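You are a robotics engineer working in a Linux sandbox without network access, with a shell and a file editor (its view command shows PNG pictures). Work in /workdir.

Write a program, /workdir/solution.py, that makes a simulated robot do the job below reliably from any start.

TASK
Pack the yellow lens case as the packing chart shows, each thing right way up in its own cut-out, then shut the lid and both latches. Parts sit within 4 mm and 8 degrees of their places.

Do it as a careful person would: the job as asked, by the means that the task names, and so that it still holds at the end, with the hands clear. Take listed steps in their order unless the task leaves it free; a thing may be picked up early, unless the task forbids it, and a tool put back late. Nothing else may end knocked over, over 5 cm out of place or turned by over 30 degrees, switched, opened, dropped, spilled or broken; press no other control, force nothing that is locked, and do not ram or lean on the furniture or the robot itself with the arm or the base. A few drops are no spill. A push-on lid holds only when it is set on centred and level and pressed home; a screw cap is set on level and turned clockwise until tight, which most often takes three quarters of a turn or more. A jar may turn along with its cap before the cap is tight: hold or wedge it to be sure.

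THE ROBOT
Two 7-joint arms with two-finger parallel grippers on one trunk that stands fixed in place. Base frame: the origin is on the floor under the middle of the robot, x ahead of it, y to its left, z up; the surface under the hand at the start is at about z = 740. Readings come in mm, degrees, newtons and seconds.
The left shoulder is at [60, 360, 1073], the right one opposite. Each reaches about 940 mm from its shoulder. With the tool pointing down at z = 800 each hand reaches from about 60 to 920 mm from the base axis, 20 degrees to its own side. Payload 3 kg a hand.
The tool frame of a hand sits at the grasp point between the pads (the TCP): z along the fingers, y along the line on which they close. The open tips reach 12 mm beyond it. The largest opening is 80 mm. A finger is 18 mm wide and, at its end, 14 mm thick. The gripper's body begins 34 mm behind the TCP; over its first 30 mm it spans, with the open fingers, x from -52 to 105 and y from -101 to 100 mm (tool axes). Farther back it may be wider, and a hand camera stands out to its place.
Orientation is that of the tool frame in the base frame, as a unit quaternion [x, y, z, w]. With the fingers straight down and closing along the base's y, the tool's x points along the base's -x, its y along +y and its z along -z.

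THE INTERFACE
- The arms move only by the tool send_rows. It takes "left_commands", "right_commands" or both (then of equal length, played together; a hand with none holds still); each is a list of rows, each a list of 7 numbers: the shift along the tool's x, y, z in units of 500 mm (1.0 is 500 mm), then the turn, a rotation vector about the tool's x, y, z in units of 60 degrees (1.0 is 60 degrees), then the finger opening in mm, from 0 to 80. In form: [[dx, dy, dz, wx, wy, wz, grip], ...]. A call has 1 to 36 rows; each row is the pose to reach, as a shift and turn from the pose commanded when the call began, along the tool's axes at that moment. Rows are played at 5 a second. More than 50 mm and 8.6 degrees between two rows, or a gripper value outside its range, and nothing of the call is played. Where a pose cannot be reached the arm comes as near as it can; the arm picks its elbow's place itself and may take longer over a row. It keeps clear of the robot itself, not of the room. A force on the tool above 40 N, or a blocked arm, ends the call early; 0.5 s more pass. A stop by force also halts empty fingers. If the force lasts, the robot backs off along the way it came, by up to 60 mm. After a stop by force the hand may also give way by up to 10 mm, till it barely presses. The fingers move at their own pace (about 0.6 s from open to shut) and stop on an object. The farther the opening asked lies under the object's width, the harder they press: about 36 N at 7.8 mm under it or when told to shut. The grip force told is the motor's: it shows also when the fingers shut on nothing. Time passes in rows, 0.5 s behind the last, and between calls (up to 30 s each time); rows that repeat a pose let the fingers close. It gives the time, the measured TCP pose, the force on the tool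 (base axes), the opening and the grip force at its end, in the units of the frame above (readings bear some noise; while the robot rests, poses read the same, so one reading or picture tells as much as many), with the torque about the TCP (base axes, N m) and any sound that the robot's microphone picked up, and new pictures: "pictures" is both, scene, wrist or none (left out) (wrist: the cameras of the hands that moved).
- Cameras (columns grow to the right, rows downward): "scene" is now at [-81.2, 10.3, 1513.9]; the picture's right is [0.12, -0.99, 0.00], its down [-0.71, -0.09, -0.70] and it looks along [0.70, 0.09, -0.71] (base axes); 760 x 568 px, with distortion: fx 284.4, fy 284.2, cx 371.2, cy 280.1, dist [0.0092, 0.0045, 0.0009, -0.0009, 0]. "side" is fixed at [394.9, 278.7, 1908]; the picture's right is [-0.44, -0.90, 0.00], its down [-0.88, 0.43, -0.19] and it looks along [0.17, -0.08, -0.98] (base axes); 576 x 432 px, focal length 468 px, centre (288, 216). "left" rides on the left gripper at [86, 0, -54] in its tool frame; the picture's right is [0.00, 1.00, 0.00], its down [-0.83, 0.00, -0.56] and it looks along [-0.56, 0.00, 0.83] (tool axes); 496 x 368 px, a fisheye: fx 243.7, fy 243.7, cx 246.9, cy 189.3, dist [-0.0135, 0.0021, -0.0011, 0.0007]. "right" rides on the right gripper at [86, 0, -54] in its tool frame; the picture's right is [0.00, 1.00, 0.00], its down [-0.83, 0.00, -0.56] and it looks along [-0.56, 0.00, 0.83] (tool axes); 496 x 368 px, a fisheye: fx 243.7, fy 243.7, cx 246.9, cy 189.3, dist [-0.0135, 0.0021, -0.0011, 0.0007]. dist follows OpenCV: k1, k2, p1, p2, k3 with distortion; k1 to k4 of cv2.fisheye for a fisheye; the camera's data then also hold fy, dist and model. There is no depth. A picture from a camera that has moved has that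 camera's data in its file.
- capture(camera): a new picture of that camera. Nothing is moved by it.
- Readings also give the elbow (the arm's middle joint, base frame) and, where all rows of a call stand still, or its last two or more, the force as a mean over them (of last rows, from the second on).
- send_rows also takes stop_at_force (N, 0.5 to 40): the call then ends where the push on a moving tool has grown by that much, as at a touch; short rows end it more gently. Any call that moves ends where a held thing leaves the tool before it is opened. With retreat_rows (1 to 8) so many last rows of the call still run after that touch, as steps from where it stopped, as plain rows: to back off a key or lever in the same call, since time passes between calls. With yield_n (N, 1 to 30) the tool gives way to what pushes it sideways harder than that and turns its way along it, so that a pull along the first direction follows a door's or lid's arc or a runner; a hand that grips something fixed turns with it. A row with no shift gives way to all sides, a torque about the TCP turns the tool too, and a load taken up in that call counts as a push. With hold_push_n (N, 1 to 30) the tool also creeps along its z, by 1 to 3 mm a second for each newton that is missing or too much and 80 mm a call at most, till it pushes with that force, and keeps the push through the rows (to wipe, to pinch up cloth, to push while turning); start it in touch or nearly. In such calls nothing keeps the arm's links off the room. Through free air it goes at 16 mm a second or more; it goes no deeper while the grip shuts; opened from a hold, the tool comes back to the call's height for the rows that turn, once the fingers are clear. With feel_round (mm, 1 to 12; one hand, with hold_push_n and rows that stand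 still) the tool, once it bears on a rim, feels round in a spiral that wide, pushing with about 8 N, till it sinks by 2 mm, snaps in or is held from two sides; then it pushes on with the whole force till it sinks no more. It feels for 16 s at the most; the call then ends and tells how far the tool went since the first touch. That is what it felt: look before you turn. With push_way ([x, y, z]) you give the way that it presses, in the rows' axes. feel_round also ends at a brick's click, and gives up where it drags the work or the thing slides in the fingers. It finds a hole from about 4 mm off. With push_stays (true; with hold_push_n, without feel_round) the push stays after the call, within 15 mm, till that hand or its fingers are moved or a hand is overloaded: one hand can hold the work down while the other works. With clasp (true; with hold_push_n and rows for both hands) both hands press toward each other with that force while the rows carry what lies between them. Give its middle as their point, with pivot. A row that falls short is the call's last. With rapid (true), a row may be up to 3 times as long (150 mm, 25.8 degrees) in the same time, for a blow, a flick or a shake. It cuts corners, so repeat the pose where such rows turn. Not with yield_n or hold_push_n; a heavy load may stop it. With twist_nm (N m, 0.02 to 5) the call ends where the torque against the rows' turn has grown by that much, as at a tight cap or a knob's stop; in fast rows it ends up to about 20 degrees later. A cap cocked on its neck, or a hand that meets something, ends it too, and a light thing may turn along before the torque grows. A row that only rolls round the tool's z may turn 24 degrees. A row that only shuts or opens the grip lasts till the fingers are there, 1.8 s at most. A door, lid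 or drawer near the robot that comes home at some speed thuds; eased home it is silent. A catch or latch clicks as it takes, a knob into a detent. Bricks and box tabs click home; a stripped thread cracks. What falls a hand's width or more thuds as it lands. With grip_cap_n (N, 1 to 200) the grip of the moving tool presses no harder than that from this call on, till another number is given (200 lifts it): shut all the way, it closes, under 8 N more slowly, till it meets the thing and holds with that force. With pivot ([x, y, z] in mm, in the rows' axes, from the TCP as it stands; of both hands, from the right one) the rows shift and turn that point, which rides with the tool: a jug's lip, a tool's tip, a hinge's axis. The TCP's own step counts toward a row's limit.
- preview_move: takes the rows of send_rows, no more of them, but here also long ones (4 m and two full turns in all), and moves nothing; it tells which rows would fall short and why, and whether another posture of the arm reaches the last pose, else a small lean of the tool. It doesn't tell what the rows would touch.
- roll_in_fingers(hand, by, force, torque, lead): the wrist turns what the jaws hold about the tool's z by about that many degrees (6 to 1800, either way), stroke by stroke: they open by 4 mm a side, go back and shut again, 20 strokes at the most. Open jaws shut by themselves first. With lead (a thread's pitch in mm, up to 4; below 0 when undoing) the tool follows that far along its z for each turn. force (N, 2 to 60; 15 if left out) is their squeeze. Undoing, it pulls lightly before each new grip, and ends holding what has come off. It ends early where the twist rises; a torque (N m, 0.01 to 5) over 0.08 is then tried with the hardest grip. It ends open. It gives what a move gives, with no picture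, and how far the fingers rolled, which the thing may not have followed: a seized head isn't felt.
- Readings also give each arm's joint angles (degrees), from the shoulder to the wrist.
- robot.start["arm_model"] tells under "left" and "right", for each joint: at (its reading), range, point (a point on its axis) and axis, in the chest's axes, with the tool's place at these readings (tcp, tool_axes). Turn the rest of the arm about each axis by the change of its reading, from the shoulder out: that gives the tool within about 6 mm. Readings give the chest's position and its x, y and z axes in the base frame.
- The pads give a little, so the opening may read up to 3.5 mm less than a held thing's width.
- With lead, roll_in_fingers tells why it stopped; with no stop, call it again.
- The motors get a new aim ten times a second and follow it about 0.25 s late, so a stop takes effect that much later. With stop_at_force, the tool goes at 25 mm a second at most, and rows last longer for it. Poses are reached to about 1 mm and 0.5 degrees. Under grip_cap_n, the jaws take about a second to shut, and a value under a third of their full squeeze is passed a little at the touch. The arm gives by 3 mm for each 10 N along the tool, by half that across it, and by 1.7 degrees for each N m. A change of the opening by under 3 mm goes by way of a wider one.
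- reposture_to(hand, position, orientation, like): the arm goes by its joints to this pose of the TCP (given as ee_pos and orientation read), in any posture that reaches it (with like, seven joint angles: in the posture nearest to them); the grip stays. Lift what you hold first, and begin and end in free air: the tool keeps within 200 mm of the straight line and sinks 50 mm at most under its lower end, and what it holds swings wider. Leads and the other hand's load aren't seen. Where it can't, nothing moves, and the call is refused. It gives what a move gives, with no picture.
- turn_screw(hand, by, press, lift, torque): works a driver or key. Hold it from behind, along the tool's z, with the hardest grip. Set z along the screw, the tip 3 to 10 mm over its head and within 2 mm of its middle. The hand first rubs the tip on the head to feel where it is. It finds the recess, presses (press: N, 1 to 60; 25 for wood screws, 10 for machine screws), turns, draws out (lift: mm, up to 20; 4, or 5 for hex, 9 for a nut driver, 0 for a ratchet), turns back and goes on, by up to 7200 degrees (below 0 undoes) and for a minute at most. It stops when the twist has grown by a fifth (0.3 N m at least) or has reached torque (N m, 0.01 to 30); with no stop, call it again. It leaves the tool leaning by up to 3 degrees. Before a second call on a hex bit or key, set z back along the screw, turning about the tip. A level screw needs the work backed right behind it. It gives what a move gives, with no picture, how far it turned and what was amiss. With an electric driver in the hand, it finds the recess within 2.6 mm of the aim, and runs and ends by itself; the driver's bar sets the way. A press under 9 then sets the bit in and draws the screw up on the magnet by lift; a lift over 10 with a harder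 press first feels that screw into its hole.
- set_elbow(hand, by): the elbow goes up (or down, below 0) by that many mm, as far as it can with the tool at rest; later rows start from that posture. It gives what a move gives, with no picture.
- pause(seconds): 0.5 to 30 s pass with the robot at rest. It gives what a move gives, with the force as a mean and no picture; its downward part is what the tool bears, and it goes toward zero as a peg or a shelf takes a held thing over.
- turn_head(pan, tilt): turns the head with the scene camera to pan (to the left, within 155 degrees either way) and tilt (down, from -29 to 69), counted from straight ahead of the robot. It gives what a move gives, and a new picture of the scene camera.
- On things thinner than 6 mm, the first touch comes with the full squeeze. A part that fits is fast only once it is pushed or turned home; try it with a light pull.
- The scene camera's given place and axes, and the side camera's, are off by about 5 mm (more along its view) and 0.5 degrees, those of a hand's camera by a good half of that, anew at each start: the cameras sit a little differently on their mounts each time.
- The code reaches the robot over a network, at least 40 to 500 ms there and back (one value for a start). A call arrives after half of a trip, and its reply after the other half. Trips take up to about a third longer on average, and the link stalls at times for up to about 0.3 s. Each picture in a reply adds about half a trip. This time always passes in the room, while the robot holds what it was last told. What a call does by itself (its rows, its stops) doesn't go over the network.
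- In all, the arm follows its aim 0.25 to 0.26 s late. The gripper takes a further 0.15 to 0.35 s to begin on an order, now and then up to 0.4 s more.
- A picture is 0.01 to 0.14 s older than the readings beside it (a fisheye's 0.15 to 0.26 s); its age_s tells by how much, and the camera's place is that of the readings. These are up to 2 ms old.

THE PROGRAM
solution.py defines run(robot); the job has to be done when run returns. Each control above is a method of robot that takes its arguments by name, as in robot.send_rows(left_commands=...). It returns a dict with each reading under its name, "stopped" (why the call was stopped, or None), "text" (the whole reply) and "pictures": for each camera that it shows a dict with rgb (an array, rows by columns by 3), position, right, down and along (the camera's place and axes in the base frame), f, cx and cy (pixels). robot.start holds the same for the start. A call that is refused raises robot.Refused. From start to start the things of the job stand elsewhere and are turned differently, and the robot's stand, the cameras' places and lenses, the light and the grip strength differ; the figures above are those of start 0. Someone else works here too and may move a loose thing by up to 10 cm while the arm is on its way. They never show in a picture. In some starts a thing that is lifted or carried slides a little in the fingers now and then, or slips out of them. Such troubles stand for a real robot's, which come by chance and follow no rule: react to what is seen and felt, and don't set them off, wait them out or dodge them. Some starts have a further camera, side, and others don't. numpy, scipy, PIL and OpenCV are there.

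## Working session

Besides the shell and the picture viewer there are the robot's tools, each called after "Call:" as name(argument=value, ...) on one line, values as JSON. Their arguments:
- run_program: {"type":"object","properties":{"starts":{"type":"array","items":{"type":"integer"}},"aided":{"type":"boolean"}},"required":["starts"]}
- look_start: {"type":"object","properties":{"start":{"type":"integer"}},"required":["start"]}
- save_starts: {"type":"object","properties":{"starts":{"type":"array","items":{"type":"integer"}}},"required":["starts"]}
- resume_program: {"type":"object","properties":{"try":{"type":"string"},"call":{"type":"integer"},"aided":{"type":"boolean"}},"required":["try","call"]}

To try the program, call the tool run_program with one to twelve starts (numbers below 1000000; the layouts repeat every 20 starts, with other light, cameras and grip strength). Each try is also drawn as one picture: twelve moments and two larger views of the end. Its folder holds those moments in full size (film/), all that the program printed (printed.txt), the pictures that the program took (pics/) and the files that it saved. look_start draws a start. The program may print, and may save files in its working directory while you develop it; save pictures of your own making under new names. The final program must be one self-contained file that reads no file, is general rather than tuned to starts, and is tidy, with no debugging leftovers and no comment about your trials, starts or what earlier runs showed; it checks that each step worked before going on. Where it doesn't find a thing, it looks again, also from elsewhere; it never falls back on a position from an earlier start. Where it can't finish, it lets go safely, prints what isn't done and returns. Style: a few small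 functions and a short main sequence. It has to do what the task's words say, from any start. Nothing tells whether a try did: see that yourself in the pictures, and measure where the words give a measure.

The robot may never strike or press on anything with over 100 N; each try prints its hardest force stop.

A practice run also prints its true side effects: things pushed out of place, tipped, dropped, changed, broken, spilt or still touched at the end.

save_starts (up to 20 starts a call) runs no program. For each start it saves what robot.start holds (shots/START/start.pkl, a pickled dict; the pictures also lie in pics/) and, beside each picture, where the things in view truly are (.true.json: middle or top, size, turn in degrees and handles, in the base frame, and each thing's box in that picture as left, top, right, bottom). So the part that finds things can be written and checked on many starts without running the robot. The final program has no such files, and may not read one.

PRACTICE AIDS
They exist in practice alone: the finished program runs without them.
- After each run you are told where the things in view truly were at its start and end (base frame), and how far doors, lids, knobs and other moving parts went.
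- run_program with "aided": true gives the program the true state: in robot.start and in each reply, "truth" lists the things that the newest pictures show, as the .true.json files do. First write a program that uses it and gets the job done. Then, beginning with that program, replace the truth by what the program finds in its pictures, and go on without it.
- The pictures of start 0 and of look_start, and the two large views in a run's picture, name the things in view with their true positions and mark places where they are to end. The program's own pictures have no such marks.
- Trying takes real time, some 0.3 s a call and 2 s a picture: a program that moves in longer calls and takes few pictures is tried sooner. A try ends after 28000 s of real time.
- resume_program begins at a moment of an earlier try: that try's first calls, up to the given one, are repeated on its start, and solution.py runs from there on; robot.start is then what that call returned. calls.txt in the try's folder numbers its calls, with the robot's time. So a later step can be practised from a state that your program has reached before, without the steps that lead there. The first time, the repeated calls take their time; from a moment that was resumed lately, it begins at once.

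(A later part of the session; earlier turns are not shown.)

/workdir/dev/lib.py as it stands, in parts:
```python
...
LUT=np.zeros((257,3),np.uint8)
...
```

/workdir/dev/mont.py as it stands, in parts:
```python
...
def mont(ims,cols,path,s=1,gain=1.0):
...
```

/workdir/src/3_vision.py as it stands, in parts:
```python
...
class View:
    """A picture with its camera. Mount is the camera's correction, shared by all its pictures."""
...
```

View /workdir/pics/a.png

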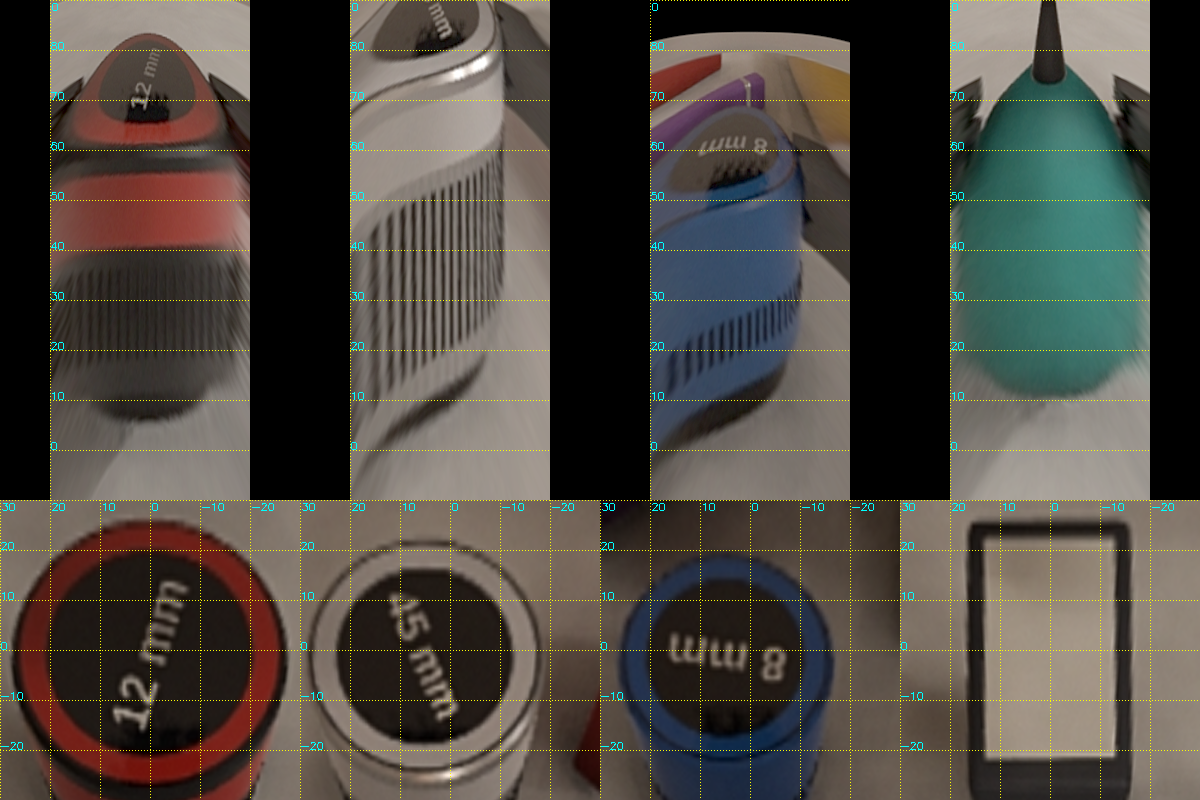

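```bash
cd /workdir; ls -la . dev src runs; cat src/1_geometry.py src/2_models.py src/3_vision.py
```

```text
.:
total 44
drwxr-xr-x  8 agent agent 4096 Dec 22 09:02 .
drwxr-xr-x 22 root  root  4096 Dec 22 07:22 ..
drwxr-xr-x  2 agent agent 4096 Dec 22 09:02 dev
-rw-r--r--  1 agent agent  710 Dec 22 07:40 dump.py
drwxr-xr-x  2 agent agent 4096 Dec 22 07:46 pics
drwxr-xr-x  7 agent agent 4096 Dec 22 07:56 runs
drwxr-xr-x 22 agent agent 4096 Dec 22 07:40 shots
-rw-r--r--  1 agent agent 5865 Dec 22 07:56 solution.py
drwxr-xr-x  2 agent agent 4096 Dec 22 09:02 src
drwxr-xr-x  3 agent agent 4096 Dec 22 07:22 start0

dev:
total 52
drwxr-xr-x 2 agent agent 4096 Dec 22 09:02 .
drwxr-xr-x 8 agent agent 4096 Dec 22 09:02 ..
-rw-r--r-- 1 agent agent  472 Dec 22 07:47 ba.npy
-rw-r--r-- 1 agent agent 2474 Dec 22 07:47 ba.py
-rw-r--r-- 1 agent agent 2569 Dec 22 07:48 base.py
-rw-r--r-- 1 agent agent 1590 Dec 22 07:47 cam.py
-rw-r--r-- 1 agent agent 1451 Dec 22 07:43 e1.py
-rw-r--r-- 1 agent agent 1778 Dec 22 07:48 e2.py
-rw-r--r-- 1 agent agent 2114 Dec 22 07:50 e3.py
-rw-r--r-- 1 agent agent 3296 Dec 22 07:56 e4.py
-rw-r--r-- 1 agent agent 1390 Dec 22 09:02 lib.py
-rw-r--r-- 1 agent agent  512 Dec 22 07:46 mont.py

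runs:
total 28
drwxr-xr-x 7 agent agent 4096 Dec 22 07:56 .
drwxr-xr-x 8 agent agent 4096 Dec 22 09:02 ..
drwxr-xr-x 3 agent agent 4096 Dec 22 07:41 002_start12
drwxr-xr-x 4 agent agent 4096 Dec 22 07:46 003_start6
drwxr-xr-x 4 agent agent 4096 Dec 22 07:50 004_start6
drwxr-xr-x 4 agent agent 4096 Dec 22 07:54 005_start6
drwxr-xr-x 4 agent agent 4096 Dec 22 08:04 006_start6

src:
total 32
drwxr-xr-x 2 agent agent 4096 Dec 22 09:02 .
drwxr-xr-x 8 agent agent 4096 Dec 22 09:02 ..
-rw-r--r-- 1 agent agent 3092 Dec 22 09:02 1_geometry.py
-rw-r--r-- 1 agent agent 7800 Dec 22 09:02 2_models.py
-rw-r--r-- 1 agent agent 9771 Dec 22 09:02 3_vision.py
"""Packs the yellow lens case as its chart shows, then shuts the lid and both latches.

Lengths are in mm, angles in degrees, poses are 4 x 4 matrices in the base frame. The case's own
frame has its origin on the table under the middle of the body, x toward the hinge and z up.
"""
import itertools
from dataclasses import dataclass, field

import cv2
import numpy as np
from scipy.ndimage import map_coordinates
from scipy.spatial import cKDTree
from scipy.spatial.transform import Rotation

# ---------------------------------------------------------------------------------- geometry

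X, Y, Z = np.eye(3)


def frame(at=(0, 0, 0), turn=(0, 0, 0)):
    pose = np.eye(4)
    pose[:3, :3] = cv2.Rodrigues(np.radians(np.array(turn, float)))[0]
    pose[:3, 3] = at
    return pose


def inverse(pose):
    return np.linalg.inv(pose)


def apply(pose, points):
    return points @ np.swapaxes(pose[..., :3, :3], -1, -2) + (pose[:3, 3] if pose.ndim == 2 else pose[:, None, :3, 3])


def unit(v):
    return v / (np.linalg.norm(v, axis=-1, keepdims=True) + 1e-9)


def turn_of(pose):
    return Rotation.from_matrix(pose[:3, :3]).as_rotvec(degrees=True)


def shifted(pose, by):
    return frame(by) @ pose


def distance(a, b):
    return np.linalg.norm(a[:3, 3] - b[:3, 3])


def nudged(pose, change, axes):
    """The pose, shifted and turned about its own origin along the given axes."""
    moved = frame(turn=axes @ change[3:6]) @ pose
    moved[:3, 3] = pose[:3, 3] + axes @ change[:3]
    return moved


def box_points(low, high, step):
    """Points all over the surface of a box."""
    ticks = [np.linspace(a, b, int(np.ceil((b - a) / step)) + 1) for a, b in zip(low, high)]
    grid = np.stack(np.meshgrid(*ticks), -1).reshape(-1, 3)
    return grid[((grid == low) | (grid == high)).any(1)]


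class Solids:
    """Boxes and cylinders, each given as (pose, half sizes, is it round about its z)."""

    def __init__(self, solids):
        self.into = inverse(np.array([s[0] for s in solids]))
        self.half = np.array([s[1] for s in solids], float)[:, None]
        self.round = np.array([s[2] for s in solids], bool)

    def gaps(self, points):
        """Distance from each solid (rows) to each point (columns)."""
        local = apply(self.into, points)
        out = np.abs(local) - self.half
        rim = local[self.round]
        out[self.round, :, 0] = np.hypot(rim[..., 0], rim[..., 1]) - self.half[self.round, :, 0]
        out[self.round, :, 1] = -1e3
        return np.linalg.norm(np.maximum(out, 0), axis=-1) + np.minimum(out.max(-1), 0)

    def hide(self, points, eye):
        """Which points lie behind a solid as seen from the eye."""
        start = apply(self.into, eye[None])
        ray = apply(self.into, points) - start + 1e-9
        a, b = (-self.half - start) / ray, (self.half - start) / ray
        enter, leave = np.minimum(a, b).max(-1), np.maximum(a, b).min(-1)
        return ((enter < leave) & (enter > 0) & (enter < 0.99)).any(0)


def block(pose, low, high):
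    return pose @ frame(np.add(low, high) / 2), np.subtract(high, low) / 2, False


# ------------------------------------------------------------------------ what things look like

PALE, DARK, RED, ORANGE, YELLOW, GREEN, TEAL, BLUE, PURPLE = (1 << k for k in range(9))
CUT_OUT = 0
HUES = ((13, RED), (33, ORANGE), (70, YELLOW), (150, GREEN), (192, TEAL), (250, BLUE), (330, PURPLE))


@dataclass
class Shape:
    """Coloured skin points (point, normal, colours), edges (point, tangent, normal, colours on
    the left) and the corners of the convex hull, all about the middle of the shape."""
    size: np.ndarray
    skin: np.ndarray
    edges: np.ndarray = field(default_factory=lambda: np.zeros((0, 10)))
    hull: np.ndarray = None
    round: bool = False

    def __post_init__(self):
        self.size = np.array(self.size, float)
        self.tree = cKDTree(self.skin[:, :3])


def rows_of(*columns):
    """Stacks per-point columns and constants into one array."""
    count = len(columns[0])
    return np.hstack([np.broadcast_to(c, (count, np.shape(c)[-1] if np.ndim(c) else 1)) for c in columns])


def spokes(count):
    angle = (np.arange(count) + 0.5) * 2 * np.pi / count
    return np.c_[np.cos(angle), np.sin(angle), 0 * angle]


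def loop(middle, size, corner=2.0):
    """Points and counter-clockwise tangents on a level circle or rectangle."""
    if len(size) == 1:
        out = spokes(int(size[0]))
        return middle + out * size[0] / 2, np.cross(Z, out)
    points, tangents = [], []
    for out, depth, length in ((X, *size), (-X, *size), (Y, *size[::-1]), (-Y, *size[::-1])):
        along = np.linspace(-1, 1, int(length / 3))[:, None] * (length / 2 - corner)
        points.append(middle + out * depth / 2 + along * np.cross(Z, out))
        tangents.append(np.cross(Z, out) + 0 * along)
    return np.vstack(points), np.vstack(tangents)


def patch(middle, size, colours, step):
    """Skin points on a level circle or rectangle."""
    ticks = [((np.arange(n) + 0.5) / n - 0.5) * s for s in (size[0], size[-1]) for n in [max(2, round(s / step))]]
    points = np.stack(np.meshgrid(*ticks, [0.0]), -1).reshape(-1, 3)
    if len(size) == 1:
        points = points[np.linalg.norm(points, axis=1) < size[0] / 2 - 1]
    return rows_of(points + middle, Z, colours)


def placed(pose, skin):
    return np.c_[apply(pose, skin[:, :3]), skin[:, 3:6] @ pose[:3, :3].T, skin[:, 6]]


FACES = [frame(turn=t) for t in ((0, 0, 0), (90, 0, 0), (-90, 0, 0), (0, 90, 0), (0, -90, 0), (180, 0, 0))]


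def brick(size, colours, corner, step=7):
    """A box with rounded edges."""
    skin = []
    for face in FACES:
        a, b, c = np.abs(face[:3, :3].T @ size)
        skin.append(placed(face, patch(Z * c / 2, (a - 2, b - 2), colours, step)))
    bulge = unit(np.array(list(itertools.product((0, 0.5, 1), repeat=3))[1:])) * corner
    signs = np.array(list(itertools.product((-1, 1), repeat=3)))
    hull = signs[:, None] * (np.array(size) / 2 - corner + bulge)
    return Shape(size, np.vstack(skin), hull=hull.reshape(-1, 3))


def lathe(height, profile, hull_from=0):
    """A round thing from its profile: (radius, height, colours up to the next point), from the top."""
    skin, edges, hull = [], [], []
    for k, ((r0, z0, colours), (r1, z1, below)) in enumerate(zip(profile, profile[1:])):
        def ring(part, count):
            out = spokes(count)
            return (out * (r0 + part * (r1 - r0)) + Z * (z0 + part * (z1 - z0) - height / 2),
                    unit(out * (z0 - z1) + Z * (r1 - r0)))
        rings = max(1, round(np.hypot(r1 - r0, z1 - z0) / 6))
        for part in (np.arange(rings) + 0.5) / rings:
            skin.append(rows_of(*ring(part, 4 + int((r0 + r1) / 2.5)), colours))
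        points, normals = ring(1, 48)
        if k >= hull_from:
            hull.append(points)
        if not colours & below and (k == 0 or r0 == r1):
            way = -1 if colours == PALE else 1
            edges.append(rows_of(points, way * np.cross(Z, spokes(48)), normals, colours if way > 0 else below))
    width = 2 * max(p[0] for p in profile)
    return Shape((width, width, height), np.vstack(skin), np.vstack(edges), np.vstack(hull), True)


def flash_unit():
    shape = brick((56, 34, 74), DARK, 3)
    x, y, z = shape.skin[:, :3].T
    shape.skin[(z > 10) & (np.abs(y) > 16), 6] = DARK | PALE
    shape.skin[z > 36.5, 6] = np.where((np.abs(x) < 22) & (np.abs(y) < 13), PALE, DARK)[z > 36.5]
    shape.edges = rows_of(*loop(Z * 37.2, (44.8, 27.2)), Z, PALE)
    return shape


WIDE = lathe(60, [(0, 60, DARK), (20.2, 60, RED), (26, 60, DARK), (27.6, 59, DARK), (28, 55.5, RED), (28, 41, DARK),
                  (28, 16, DARK), (26.5, 8, DARK), (22.5, 0, DARK | PALE), (0, 0, DARK | PALE)])
PORTRAIT = lathe(76, [(0, 76, DARK), (18, 76, PALE), (23, 76, DARK | PALE), (25, 74, DARK | PALE), (25, 70, PALE),
                      (25, 54, DARK | PALE), (25, 20, DARK | PALE), (23.5, 9, DARK), (20, 0, DARK | PALE),
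                      (0, 0, DARK | PALE)])
FISHEYE = lathe(50, [(0, 50, DARK), (16.2, 50, BLUE), (21, 50, BLUE), (22.5, 48, BLUE), (22.5, 24, BLUE | DARK),
                     (22.5, 14, BLUE), (21.3, 7, DARK), (18, 0, DARK | PALE), (0, 0, DARK | PALE)])
BLOWER = lathe(86, [(0, 86, DARK), (2, 86, DARK), (5, 64, TEAL), (11, 62, TEAL), (17, 57, TEAL), (20, 51, TEAL),
                    (21, 44, TEAL), (21, 20, TEAL), (20, 11, TEAL), (17, 4, TEAL), (13, 0, TEAL), (0, 0, TEAL)], 1)
FLASH = flash_unit()
BATTERY = brick((38, 20, 54), ORANGE, 2.5)
WALLET = brick((58, 18, 58), RED, 3)
CARDS = brick((70, 14, 46), GREEN, 3)
BRUSH = brick((96, 16, 22), PURPLE, 4)

# The chart, in the order of packing: name, shape, telling colour, the middle of its cut-out's floor
# and its turn in the case's frame, and the height above its foot at which the pads take it.
CHART = (("air blower", BLOWER, TEAL, (46, -105, 10), 0, 58),
         ("fisheye lens", FISHEYE, BLUE, (46, -48, 36), 0, 46),
         ("portrait lens", PORTRAIT, DARK, (46, 18, 16), 0, 70),
         ("wide lens", WIDE, RED, (46, 94, 30), 0, 53),
         ("lens brush", BRUSH, PURPLE, (-70, 6, 50), 90, 21),
         ("card holder", CARDS, GREEN, (-62, -86, 38), 90, 41),
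         ("filter wallet", WALLET, RED, (-14, -80, 28), 90, 52),
         ("battery", BATTERY, ORANGE, (-20, 34, 32), 0, 48),
         ("battery", BATTERY, ORANGE, (-20, -8, 32), 0, 48),
         ("flash unit", FLASH, DARK, (-40, 92, 18), 90, 66))
FOAM, RIM, LID_TOP = 60, 64, 108
HINGE, TAB, LID_OPEN = (100, 0, 64), (-109, 0, 80), 100
LATCH_PIVOTS = {"left": (-101, 85, 30), "right": (-101, -85, 30)}


def cut_out_size(shape, turn):
    return shape.size[:1] + 2 if shape.round else shape.size[[1, 0] if turn else [0, 1]] + 2


def lid_frame(angle):
    """Carries points of the shut lid to where they are at this opening, in the case's frame."""
    return frame(HINGE, Y * angle) @ frame(np.negative(HINGE))


def latch_frame(side, angle):
    return frame(LATCH_PIVOTS[side], -Y * angle)


def open_case():
    body = placed(frame(Z * 32), brick((190, 280, 64), YELLOW, 8, 20).skin)
    lid = placed(frame(Z * 86), brick((190, 280, 44), YELLOW, 8, 20).skin)
    body[body[:, 5] > 0.5, 6] = DARK | BLUE
    lid[lid[:, 5] < -0.5, 6] = DARK
    rim = rows_of(loop(Z * RIM, (185, 275))[0][::4], Z, YELLOW)
    points, tangents = loop(Z * FOAM, (179, 269), 10)
    inward = np.cross(Z, tangents)
    edges = [rows_of(points, -tangents, inward + 0.05 * Z, YELLOW)[::2],
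             rows_of(points + 3 * Z, -tangents, -inward + 0.05 * Z, YELLOW)[::2]]
    for _, shape, _, (x, y, _), turn, _ in CHART:
        edges.append(rows_of(*loop(np.array([x, y, FOAM]), cut_out_size(shape, turn)), Z, CUT_OUT))
    return Shape((190, 280, 64), np.vstack([body, rim, placed(lid_frame(LID_OPEN), lid)]), np.vstack(edges))


CASE = open_case()
SHUT_CASE = brick((190, 280, LID_TOP), YELLOW, 8, 20)


# ------------------------------------------------------------------------------------ vision

def colour_labels(rgb):
    """The picture balanced to its own white, and one colour label for each pixel."""
    image = cv2.GaussianBlur(rgb.astype(np.float32), (0, 0), 0.7)
    pixels = image[::3, ::3].reshape(-1, 3)
    pixels = pixels[(pixels.min(1) > 0.6 * pixels.max(1)) & (pixels.min(1) > 8)]
    bright = pixels.sum(1)
    low, high = np.percentile(bright, (70, 95))
    image /= np.median(pixels[(bright >= low) & (bright <= high)], axis=0)
    hue, saturation, value = cv2.split(cv2.cvtColor(image, cv2.COLOR_RGB2HSV))
    labels = np.select([hue < top for top, _ in HUES], [colour for _, colour in HUES], RED)
    plain = (saturation < 0.38) | (saturation * value < 0.1)
    return image, np.where(plain, np.where(value < 0.47, DARK, PALE), labels)


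class View:
    """A picture with its camera. Mount is the camera's correction, shared by all its pictures."""

    def __init__(self, picture, mount, blinds=()):
        self.picture, self.mount, self.blinds = picture, mount, list(blinds)
        self.image, self.labels = colour_labels(picture["rgb"])
        self.told = frame(picture["position"])
        axes = np.array([picture["right"], picture["down"], picture["along"]]).T
        self.told[:3, :3] = Rotation.from_matrix(axes).as_matrix()
        self.fisheye = picture.get("model") == "fisheye"
        self.lens = np.array(picture.get("dist", np.zeros(5)), float)
        self.focal = np.array([picture["f"], picture.get("fy", picture["f"])])
        self.centre = np.array([picture["cx"], picture["cy"]])

    def pose(self, change=0.0):
        mount = self.mount + change
        return self.told @ frame(mount[:3], mount[3:])

    def eye(self):
        return self.pose()[:3, 3]

    def pixels(self, points, change=0.0):
        local = apply(inverse(self.pose(change)), points)
        side, k = np.hypot(local[..., 0], local[..., 1]) + 1e-9, self.lens
        if self.fisheye:
            t = np.arctan2(side, local[..., 2])
            radius = t * (1 + t**2 * (k[0] + t**2 * (k[1] + t**2 * (k[2] + t**2 * k[3]))))
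        else:
            t = side / np.maximum(local[..., 2], 1)
            radius = t * (1 + t**2 * (k[0] + t**2 * k[1]))
        return local[..., :2] * (radius / side)[..., None] * self.focal + self.centre

    def meets(self, pixels, height):
        """Where the rays through these pixels meet a level plane."""
        flat = (pixels - self.centre) / self.focal
        radius = np.linalg.norm(flat, axis=1, keepdims=True)
        rays = np.c_[unit(flat) * (np.tan(np.minimum(radius, 1.5)) if self.fisheye else radius), 1 + 0 * radius]
        rays = rays @ self.pose()[:3, :3].T
        return self.eye() + rays * (height - self.eye()[2]) / np.minimum(rays[:, 2:], -1e-3)

    def shows(self, points, solids):
        """The points' pixels, and which points are in the picture and not hidden."""
        pixels = self.pixels(points)
        shown = ((pixels > 3) & (pixels < np.array(self.labels.shape[::-1]) - 4)).all(-1)
        if self.fisheye:
            shown &= np.linalg.norm(pixels - self.centre, axis=-1) < 0.49 * self.labels.shape[1]
        if self.blinds or solids:
            shown[shown] = ~Solids(self.blinds + list(solids)).hide(points[shown], self.eye())
        return pixels, shown

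    def label_at(self, pixels):
        column, row = np.moveaxis(np.clip(np.rint(pixels), 0, np.array(self.labels.shape[::-1]) - 1).astype(int), -1, 0)
        return self.labels[row, column]

    def colour_at(self, pixels):
        where = [pixels[..., 1], pixels[..., 0]]
        return np.stack([map_coordinates(self.image[..., k], where, order=1, mode="nearest") for k in range(3)], -1)


def likeness(shape, poses, views, solids=(), most=160):
    """How well the pictures' colours fit the shape at each pose (0 to 1), and how many pixels tell."""
    skin = shape.skin[(shape.skin[:, 6] != DARK | PALE)]
    skin = skin[np.random.default_rng(0).permutation(len(skin))[:most]]
    colours = skin[:, 6].astype(int)
    groups = (colours[:, None] == np.unique(colours)).astype(float)
    points, normals = apply(poses, skin[:, :3]), skin[:, 3:6] @ np.swapaxes(poses[:, :3, :3], 1, 2)
    right, total, area = 0.0, 0.0, 0.0
    for view in views:
        ray = view.eye() - points
        pixels, shown = view.shows(points, solids)
        weight = shown * np.maximum((unit(ray) * normals).sum(-1) - 0.1, 0) * (view.focal[0] / np.linalg.norm(ray, axis=-1))
        labels = view.label_at(pixels)
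        agrees = (labels & colours) > 0
        weight = weight * np.where(agrees | (labels <= DARK), 1, 0.5)
        right, total, area = right + (weight * agrees) @ groups, total + weight @ groups, area + weight.sum(1)
    share = np.sqrt(total) + 1e-9
    score = np.exp((np.log((right + 0.05) / (total + 0.5)) * share).sum(1) / share.sum(1))
    return score, area * len(shape.skin) / len(skin)


def outline(shape, eye):
    """Points, tangents and inner colours of the edges that show from an eye in the shape's frame."""
    edges = shape.edges[(unit(eye - shape.edges[:, :3]) * shape.edges[:, 6:9]).sum(1) > 0.1]
    edges = edges[:, [0, 1, 2, 3, 4, 5, 9]]
    if shape.hull is not None:
        ahead = unit(-eye)
        right = unit(np.cross(ahead, (0.31, 0.53, 0.79)))
        rays = shape.hull - eye
        flat = np.c_[rays @ right, rays @ np.cross(right, ahead)] / (rays @ ahead)[:, None]
        corners = shape.hull[cv2.convexHull(flat.astype(np.float32), returnPoints=False)[:, 0]]
        sides = np.roll(corners, -1, 0) - corners
        lengths = np.linalg.norm(sides, axis=1)
        ends = np.cumsum(lengths)
        marks = np.arange(1, ends[-1], max(2, ends[-1] / 120))
        k = np.searchsorted(ends, marks)
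        points = corners[k] + unit(sides[k]) * (marks - ends[k] + lengths[k])[:, None]
        colours = shape.skin[shape.tree.query(points)[1], 6]
        edges = np.vstack([edges, np.c_[points, unit(sides[k]), colours][colours != DARK | PALE]])
    return edges[:, :3], edges[:, 3:6], edges[:, 6].astype(int)


def match_edges(shape, pose, view, solids, reach):
    """Looks up to reach mm across each edge of the shape for that edge in the picture. Gives the edge
    points, the pixels found for them, the edges' normals there, and how many were looked for."""
    points, tangents, colours = outline(shape, apply(inverse(pose), view.eye()))
    pixels, shown = view.shows(apply(pose, points), solids)
    points, tangents, colours, pixels = points[shown], tangents[shown], colours[shown, None], pixels[shown]
    along = unit(view.pixels(apply(pose, points + 0.1 * tangents)) - pixels)
    normals = np.c_[-along[:, 1], along[:, 0]]
    reach = np.clip(reach * view.focal[0] / np.linalg.norm(view.eye() - pose[:3, 3]), 2, 40)
    steps = np.arange(-np.ceil(reach) - 4, np.ceil(reach) + 4.1, 0.5)
    lines = pixels[:, None] + steps[:, None] * normals[:, None]
    seen, inside = view.colour_at(lines), (view.label_at(lines) & colours) > 0
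    signal = np.where(colours == CUT_OUT, 22 * (0.6 * seen[..., 2] - seen[..., 0]), inside)
    summed = np.cumsum(signal, axis=1)
    fall = (2 * summed[:, 7:-8] - summed[:, 3:-12] - summed[:, 11:-4]) / 4
    best = (np.minimum(fall, 1 + 0.1 * fall) * np.exp(-0.5 * (steps[7:-8] / reach)**2)).argmax(1)
    row = np.arange(len(points))[:, None]
    near = 7 + best[:, None] + np.arange(-3, 4)
    slope = np.where(colours == CUT_OUT, np.maximum(-np.diff(signal, axis=1), 0),
                     np.linalg.norm(np.diff(seen, axis=1), axis=-1))[row, near]**2
    offset = (slope * (steps[near] + 0.25)).sum(1) / (slope.sum(1) + 1e-12)
    found = fall[row[:, 0], best] > 0.55
    expected = found | (colours[:, 0] > PALE) & ~inside.all(1) | (colours[:, 0] > DARK) | (colours[:, 0] == CUT_OUT)
    return points[found], (pixels + offset[:, None] * normals)[found], normals[found], expected.sum()


ON_TABLE = (30, 30, 1e-3, 1e-3, 1e-3, 30)
MOUNT_SLACK = (3, 3, 3, 0.4, 0.4, 0.4)


def fit(shape, pose, views, solids=(), slack=ON_TABLE, reaches=(8, 4, 2, 1), axes=np.eye(3), calibrate=False):
    """Moves the pose, within its slack along the axes, till the shape's edges lie on those in the
    pictures; it can correct the cameras' mounts as well. Gives the pose and the share of edges that fit."""
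    mounts = list({id(v.mount): v.mount for v in views}.values()) if calibrate else []
    slot = {id(m): slice(6 * k + 6, 6 * k + 12) for k, m in enumerate(mounts)}
    stiffness = 1 / np.r_[slack, MOUNT_SLACK * len(mounts)]**2
    change, start = np.zeros(len(stiffness)), pose
    for reach in reaches:
        matches = [match_edges(shape, pose, view, solids, reach) for view in views]

        def misses(state):
            moved = nudged(start, state, axes)
            return np.concatenate([
                ((v.pixels(apply(moved, points), state[slot[id(v.mount)]] if mounts else 0.0) - found) * normals).sum(1)
                for v, (points, found, normals, _) in zip(views, matches)])

        miss, step = misses(change), 0 * change
        slopes = np.stack([(misses(change + 0.01 * way) - miss) / 0.01 for way in np.eye(len(change))], 1)
        prior = np.concatenate([change[:6], *mounts])
        for scale in np.geomspace(max(reach, 1), max(reach / 4, 0.5), 6):
            weights = 0.5 / (1 + ((miss + slopes @ step) / scale)**2)**2
            step = -np.linalg.solve(slopes.T * weights @ slopes + np.diag(stiffness), slopes.T @ (weights * miss) + stiffness * prior)
        change[:6] += step[:6]
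        for mount in mounts:
            mount += step[slot[id(mount)]]
        pose = nudged(start, change, axes)
    return pose, (np.abs(miss + slopes @ step) < 1.2).sum() / (sum(m[3] for m in matches) + 10)
```

```bash
cd /workdir; cat dev/lib.py dev/base.py dev/e4.py dev/mont.py dump.py
```

```text
import glob,pickle,json,sys,time
sys.path.insert(0,'/workdir/dev')
from mont import mont
src=''.join(open(f).read() for f in sorted(glob.glob('/workdir/src/[0-9]_*.py')))
open('/tmp/all_src.py','w').write(src)
exec(compile(src,'/tmp/all_src.py','exec'))
np.set_printoptions(precision=2,suppress=True,linewidth=170)
LUT=np.zeros((257,3),np.uint8)
for k,c in {PALE:(200,200,200),DARK:(30,30,30),RED:(255,0,0),ORANGE:(255,128,0),YELLOW:(255,255,0),GREEN:(0,200,0),TEAL:(0,220,220),BLUE:(0,0,255),PURPLE:(200,0,255)}.items(): LUT[k]=c
def draw(view,items,s=3,gain=.7):
    im=cv2.resize((255*np.clip(view.image/1.25,0,1)**gain).astype(np.uint8),None,fx=s,fy=s,interpolation=cv2.INTER_CUBIC)
    for shape,pose,*rest in items:
        sol=rest[0] if rest else ()
        P,T,C=outline(shape,apply(inverse(pose),view.eye())); px,sh=view.shows(apply(pose,P),sol)
        for p in px[sh]: cv2.circle(im,tuple(np.rint((p+.5)*s-.5).astype(int)),1,(0,255,0),-1)
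        for p in match_edges(shape,pose,view,sol,1.5)[1]: cv2.circle(im,tuple(np.rint((p+.5)*s-.5).astype(int)),1,(255,0,255),-1)
    return im
SH={c[0]:c[1] for c in CHART}; SH['orange battery']=BATTERY
def true_pose(t): return frame(t['centre'],Z*(t['yaw']+(90 if 'batt' in t['name'] else 0)))
def true_case(T):
    t=[t for t in T if t['name']=='yellow lens case'][0]; p=frame(t['centre'],Z*(t['yaw']+90))@frame((5.4,.2,-32)); return p
import numpy as np, cv2, pickle, json, time
from scipy.spatial.transform import Rotation as Rot
def pose(p, yaw=0., tilt=0., roll=0.):
    T=np.eye(4); T[:3,3]=p
    T[:3,:3]=(Rot.from_euler('z',yaw,degrees=True)*Rot.from_euler('y',tilt,degrees=True)*Rot.from_euler('x',roll,degrees=True)).as_matrix()@np.diag([-1.,1,-1])
    return T
class X:
    def __init__(s,robot):
        s.r=robot; s.last=robot.start; s.grip={'left':80,'right':80}; s.log=[]; s.st=dict(robot.start); s.cmd={h:s.T(h) for h in('left','right')}
    def upd(s,r):
        s.last=r; s.st.update(r); return r
    def T(s,h):
        T=np.eye(4); T[:3,3]=s.st[h+'_ee_pos']; T[:3,:3]=Rot.from_quat(s.st[h+'_orientation']).as_matrix(); return T
    def rows(s,h,goals,step=40,turn=8,hold=0):
        T0=s.cmd[h]; A=T0; out=[]
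        for B in goals:
            rv=Rot.from_matrix(A[:3,:3].T@B[:3,:3]).as_rotvec()
            n=int(max(1,np.ceil(np.linalg.norm(B[:3,3]-A[:3,3])/step),np.ceil(np.degrees(np.linalg.norm(rv))/turn)))
            for i in range(1,n+1):
                p=A[:3,3]+(B[:3,3]-A[:3,3])*i/n; R=A[:3,:3]@Rot.from_rotvec(rv*i/n).as_matrix()
                out.append(list(T0[:3,:3].T@(p-T0[:3,3])/500)+list(Rot.from_matrix(T0[:3,:3].T@R).as_rotvec(degrees=True)/60)+[s.grip[h]])
            A=B
        return [[float(v) for v in r] for r in out+[out[-1]]*hold]
    def go(s,h,*goals,grip=None,step=40,turn=8,hold=1,say=True,**kw):
        if grip is not None: s.grip[h]=grip
        rows=s.rows(h,goals,step,turn,hold)
        r=s.upd(s.r.send_rows(**{h+'_commands':rows[:36]},**kw))
        w=np.array(rows[:36][-1]); D=np.eye(4); D[:3,3]=w[:3]*500; D[:3,:3]=Rot.from_rotvec(w[3:6]*60,degrees=True).as_matrix()
        s.cmd[h]=s.T(h) if r['stopped'] else s.cmd[h]@D
        if len(rows)>36 and not r['stopped']: return s.go(h,goals[-1],step=step,turn=turn,hold=hold,say=say,**kw)
        T=s.T(h); G=goals[-1]
        if say: print(h,'t=%.1f'%r['clock'],T[:3,3],'err',np.round(T[:3,3]-G[:3,3],1),np.round(Rot.from_matrix(T[:3,:3]@G[:3,:3].T).as_rotvec(degrees=True),2),'F',r[h+'_ft_force'],'w',r[h+'_grip_width'],r[h+'_grip_force'],r['stopped'] or '',r.get('sound',''))
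        return r
    def shot(s,h,tag=''):
        r=s.r.capture(camera=h)
        s.log.append(dict(tag=tag,cam=h,pic=r['pictures'][h],T={k:s.T(k) for k in('left','right')},truth=r.get('truth'),width={k:s.st[k+'_grip_width'] for k in('left','right')}))
        return r
    def save(s): pickle.dump(s.log,open('log.pkl','wb'))
    def true(s,name): return [t for t in s.r.start['truth'] if t['name']==name]
HOLE={'wide lens':(46,94,0),'portrait lens':(46,18,0),'fisheye lens':(46,-48,0),'air blower':(46,-105,0),'flash unit':(-40,92,90),'orange battery':(-20,34,0),'filter wallet':(-14,-80,90),'card holder':(-62,-86,90),'lens brush':(-70,6,90)}
def servo(x,h,G):
    for i in range(8):
        e=x.T(h)[:3,3]-G[:3,3]
        if np.hypot(*e[:2])<.45: break
        C=x.cmd[h].copy(); C[:3,3]-=e*.7; x.go(h,C,hold=0,say=False)
    return i
def sh(T,d): T=T.copy(); T[:3,3]+=d; return T
def run(robot):
    x=X(robot)
    c=np.array(x.true('yellow lens case')[0]['centre'])+[5.4,.2,0]; c[2]=740
    x.go('left',pose([450,120,1050],0)); x.go('right',pose([450,-220,1010],90,-45)); x.shot('right','hand'); x.shot('scene','hand')
    x.go('left',pose([450,120,1050],90)); x.shot('right','hand'); x.shot('scene','hand')
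    x.go('left',pose([450,120,1050],90),grip=0,hold=5); x.shot('right','hand')
    x.go('left',pose([450,120,1050],-90),grip=80); x.shot('right','hand')
    home={'left':pose([450,400,1050]),'right':pose([450,-400,1050])}
    for h in home: x.go(h,home[h],say=False)
    for name in ['air blower','portrait lens','wide lens','fisheye lens','flash unit','filter wallet','orange battery','orange battery','card holder','lens brush']:
        t=x.true(name)[0]; robot.start['truth'].remove(t)
        h='left' if t['centre'][1]>c[1] else 'right'
        hx,hy,hyaw=HOLE[name]; HOLE['orange battery']=(-20,-8,0) if name=='orange battery' else HOLE['orange battery']
        yaw=0; w=min(t['size'][:2])
        if t['size'][0]!=t['size'][1]:
            yaw=(t['yaw']+(90 if 'batt' in name else 0)+90)%180-90
        if hyaw: hyaw=90 if h=='right' else -90
        H=t['size'][2]; gz={'air blower':58,'lens brush':18}.get(name,H-4)
        G=pose([t['centre'][0],t['centre'][1],740+gz],yaw)
        print(name,t['yaw'],yaw)
        x.go(h,sh(G,[0,0,200-gz]),grip=min(80,w+24),say=False); x.go(h,sh(G,[0,0,50]),say=False); x.shot(h,name)
        x.go(h,G,step=12,stop_at_force=6,say=False); servo(x,h,G)
        r=x.go(h,x.cmd[h],grip=0,hold=5,grip_cap_n=30); r=x.shot(h,name); gz=x.T(h)[2,3]-740
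        P=pose(c+[hx,hy,60+gz+3],hyaw)
        x.go(h,sh(G,[0,0,110]),say=False); r=x.shot(h,name); print([(u['centre'],u['tilt'],u['yaw']) for u in r['truth'] if u['name']==name],x.T(h)[:3,3])
        x.go(h,sh(P,[-30,0,50]),sh(P,[0,0,45]),P,say=False,step=25); n=servo(x,h,P); r=x.shot(h,name); print(n,[(u['centre'],u['tilt'],u['yaw']) for u in r['truth'] if u['name']==name],x.T(h)[:3,3],x.st[h+'_ft_force'],x.st[h+'_moment'])
        r=x.go(h,sh(x.cmd[h],[0,0,-60]),step=3,stop_at_force=5); print(r[h+'_moment'],'depth',800-(x.T(h)[2,3]-gz))
        if 800-(x.T(h)[2,3]-gz)<3:
            r=x.go(h,x.cmd[h],hold=3,hold_push_n=8,feel_round=3); print(r['text'][-300:] if name=='x' else [l for l in r['text'].split('\n') if 'left' not in l and 'right' not in l and 'chest' not in l], 'depth',800-(x.T(h)[2,3]-gz)); x.cmd[h]=x.T(h)
        r=x.go(h,x.cmd[h],grip=min(80,w+6),hold=3,say=False); x.go(h,sh(x.cmd[h],[0,0,80]),say=False); r=x.shot(h,name)
        print([(u['centre'],u['tilt'],u['yaw'],u['foot_top_z']) for u in r['truth'] if u['name'] in(name,'yellow lens case')])
        x.go(h,home[h],say=False)
    x.go('right',pose(c+[0,0,200],0,20),grip=80);x.shot('right','end')
    x.save()
import cv2,numpy as np,pickle,sys
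def mont(ims,cols,path,s=1,gain=1.0):
    ims=[cv2.resize(i,None,fx=s,fy=s,interpolation=cv2.INTER_CUBIC) if s!=1 else i for i in ims]
    H=max(i.shape[0] for i in ims); W=max(i.shape[1] for i in ims)
    rows=(len(ims)+cols-1)//cols
    out=np.zeros((H*rows,W*cols,3),np.uint8)
    for k,i in enumerate(ims): out[k//cols*H:k//cols*H+i.shape[0],k%cols*W:k%cols*W+i.shape[1]]=i
    if gain!=1: out=(255*(out/255.)**(1/gain)).astype(np.uint8)
    cv2.imwrite(path,out[...,::-1])
import pickle,json,glob,sys
def truth(s):
    T={}
    for f in glob.glob(f'shots/{s}/pics/*.true.json'):
        for t in json.load(open(f))['things']:
            T[(t['name'],tuple(t['centre']))]=t
    return [T[k] for k in sorted(T)]
if __name__=='__main__':
  for s in range(20):
    d=pickle.load(open(f'shots/{s}/start.pkl','rb'))
    T=truth(s)
    c=[t for t in T if t['name']=='yellow lens case'][0]
    print(s,'side' in d['pictures'],d['pictures']['scene']['f'],d['pictures']['left']['f'],d['pictures']['left']['rgb'].shape[:2],c['centre'],c['yaw'],' '.join('%s(%d,%d,%d)'%(t['name'][:4],t['centre'][0]-c['centre'][0],t['centre'][1]-c['centre'][1],t['yaw']) for t in T if 'case' not in t['name']))
```

```bash
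cd /workdir; sed -i 's/    skin, edges, hull = \[\], \[\], \[\]/    skin, edges, hull = [], [np.zeros((0, 10))], []/' src/2_models.py
cat > /tmp/t1.py <<'E'
exec(open('/workdir/dev/lib.py').read())
ims=[]
for s in (0,3,7,12):
    d=pickle.load(open(f'/workdir/shots/{s}/start.pkl','rb'))
    for cam in ('left','right'):
        v=View(d['pictures'][cam],np.zeros(6))
        ims+= [d['pictures'][cam]['rgb'],LUT[v.labels]]
mont(ims,4,'/workdir/pics/a.png')
E
python3 /tmp/t1.py
```

```text
(no output)
```

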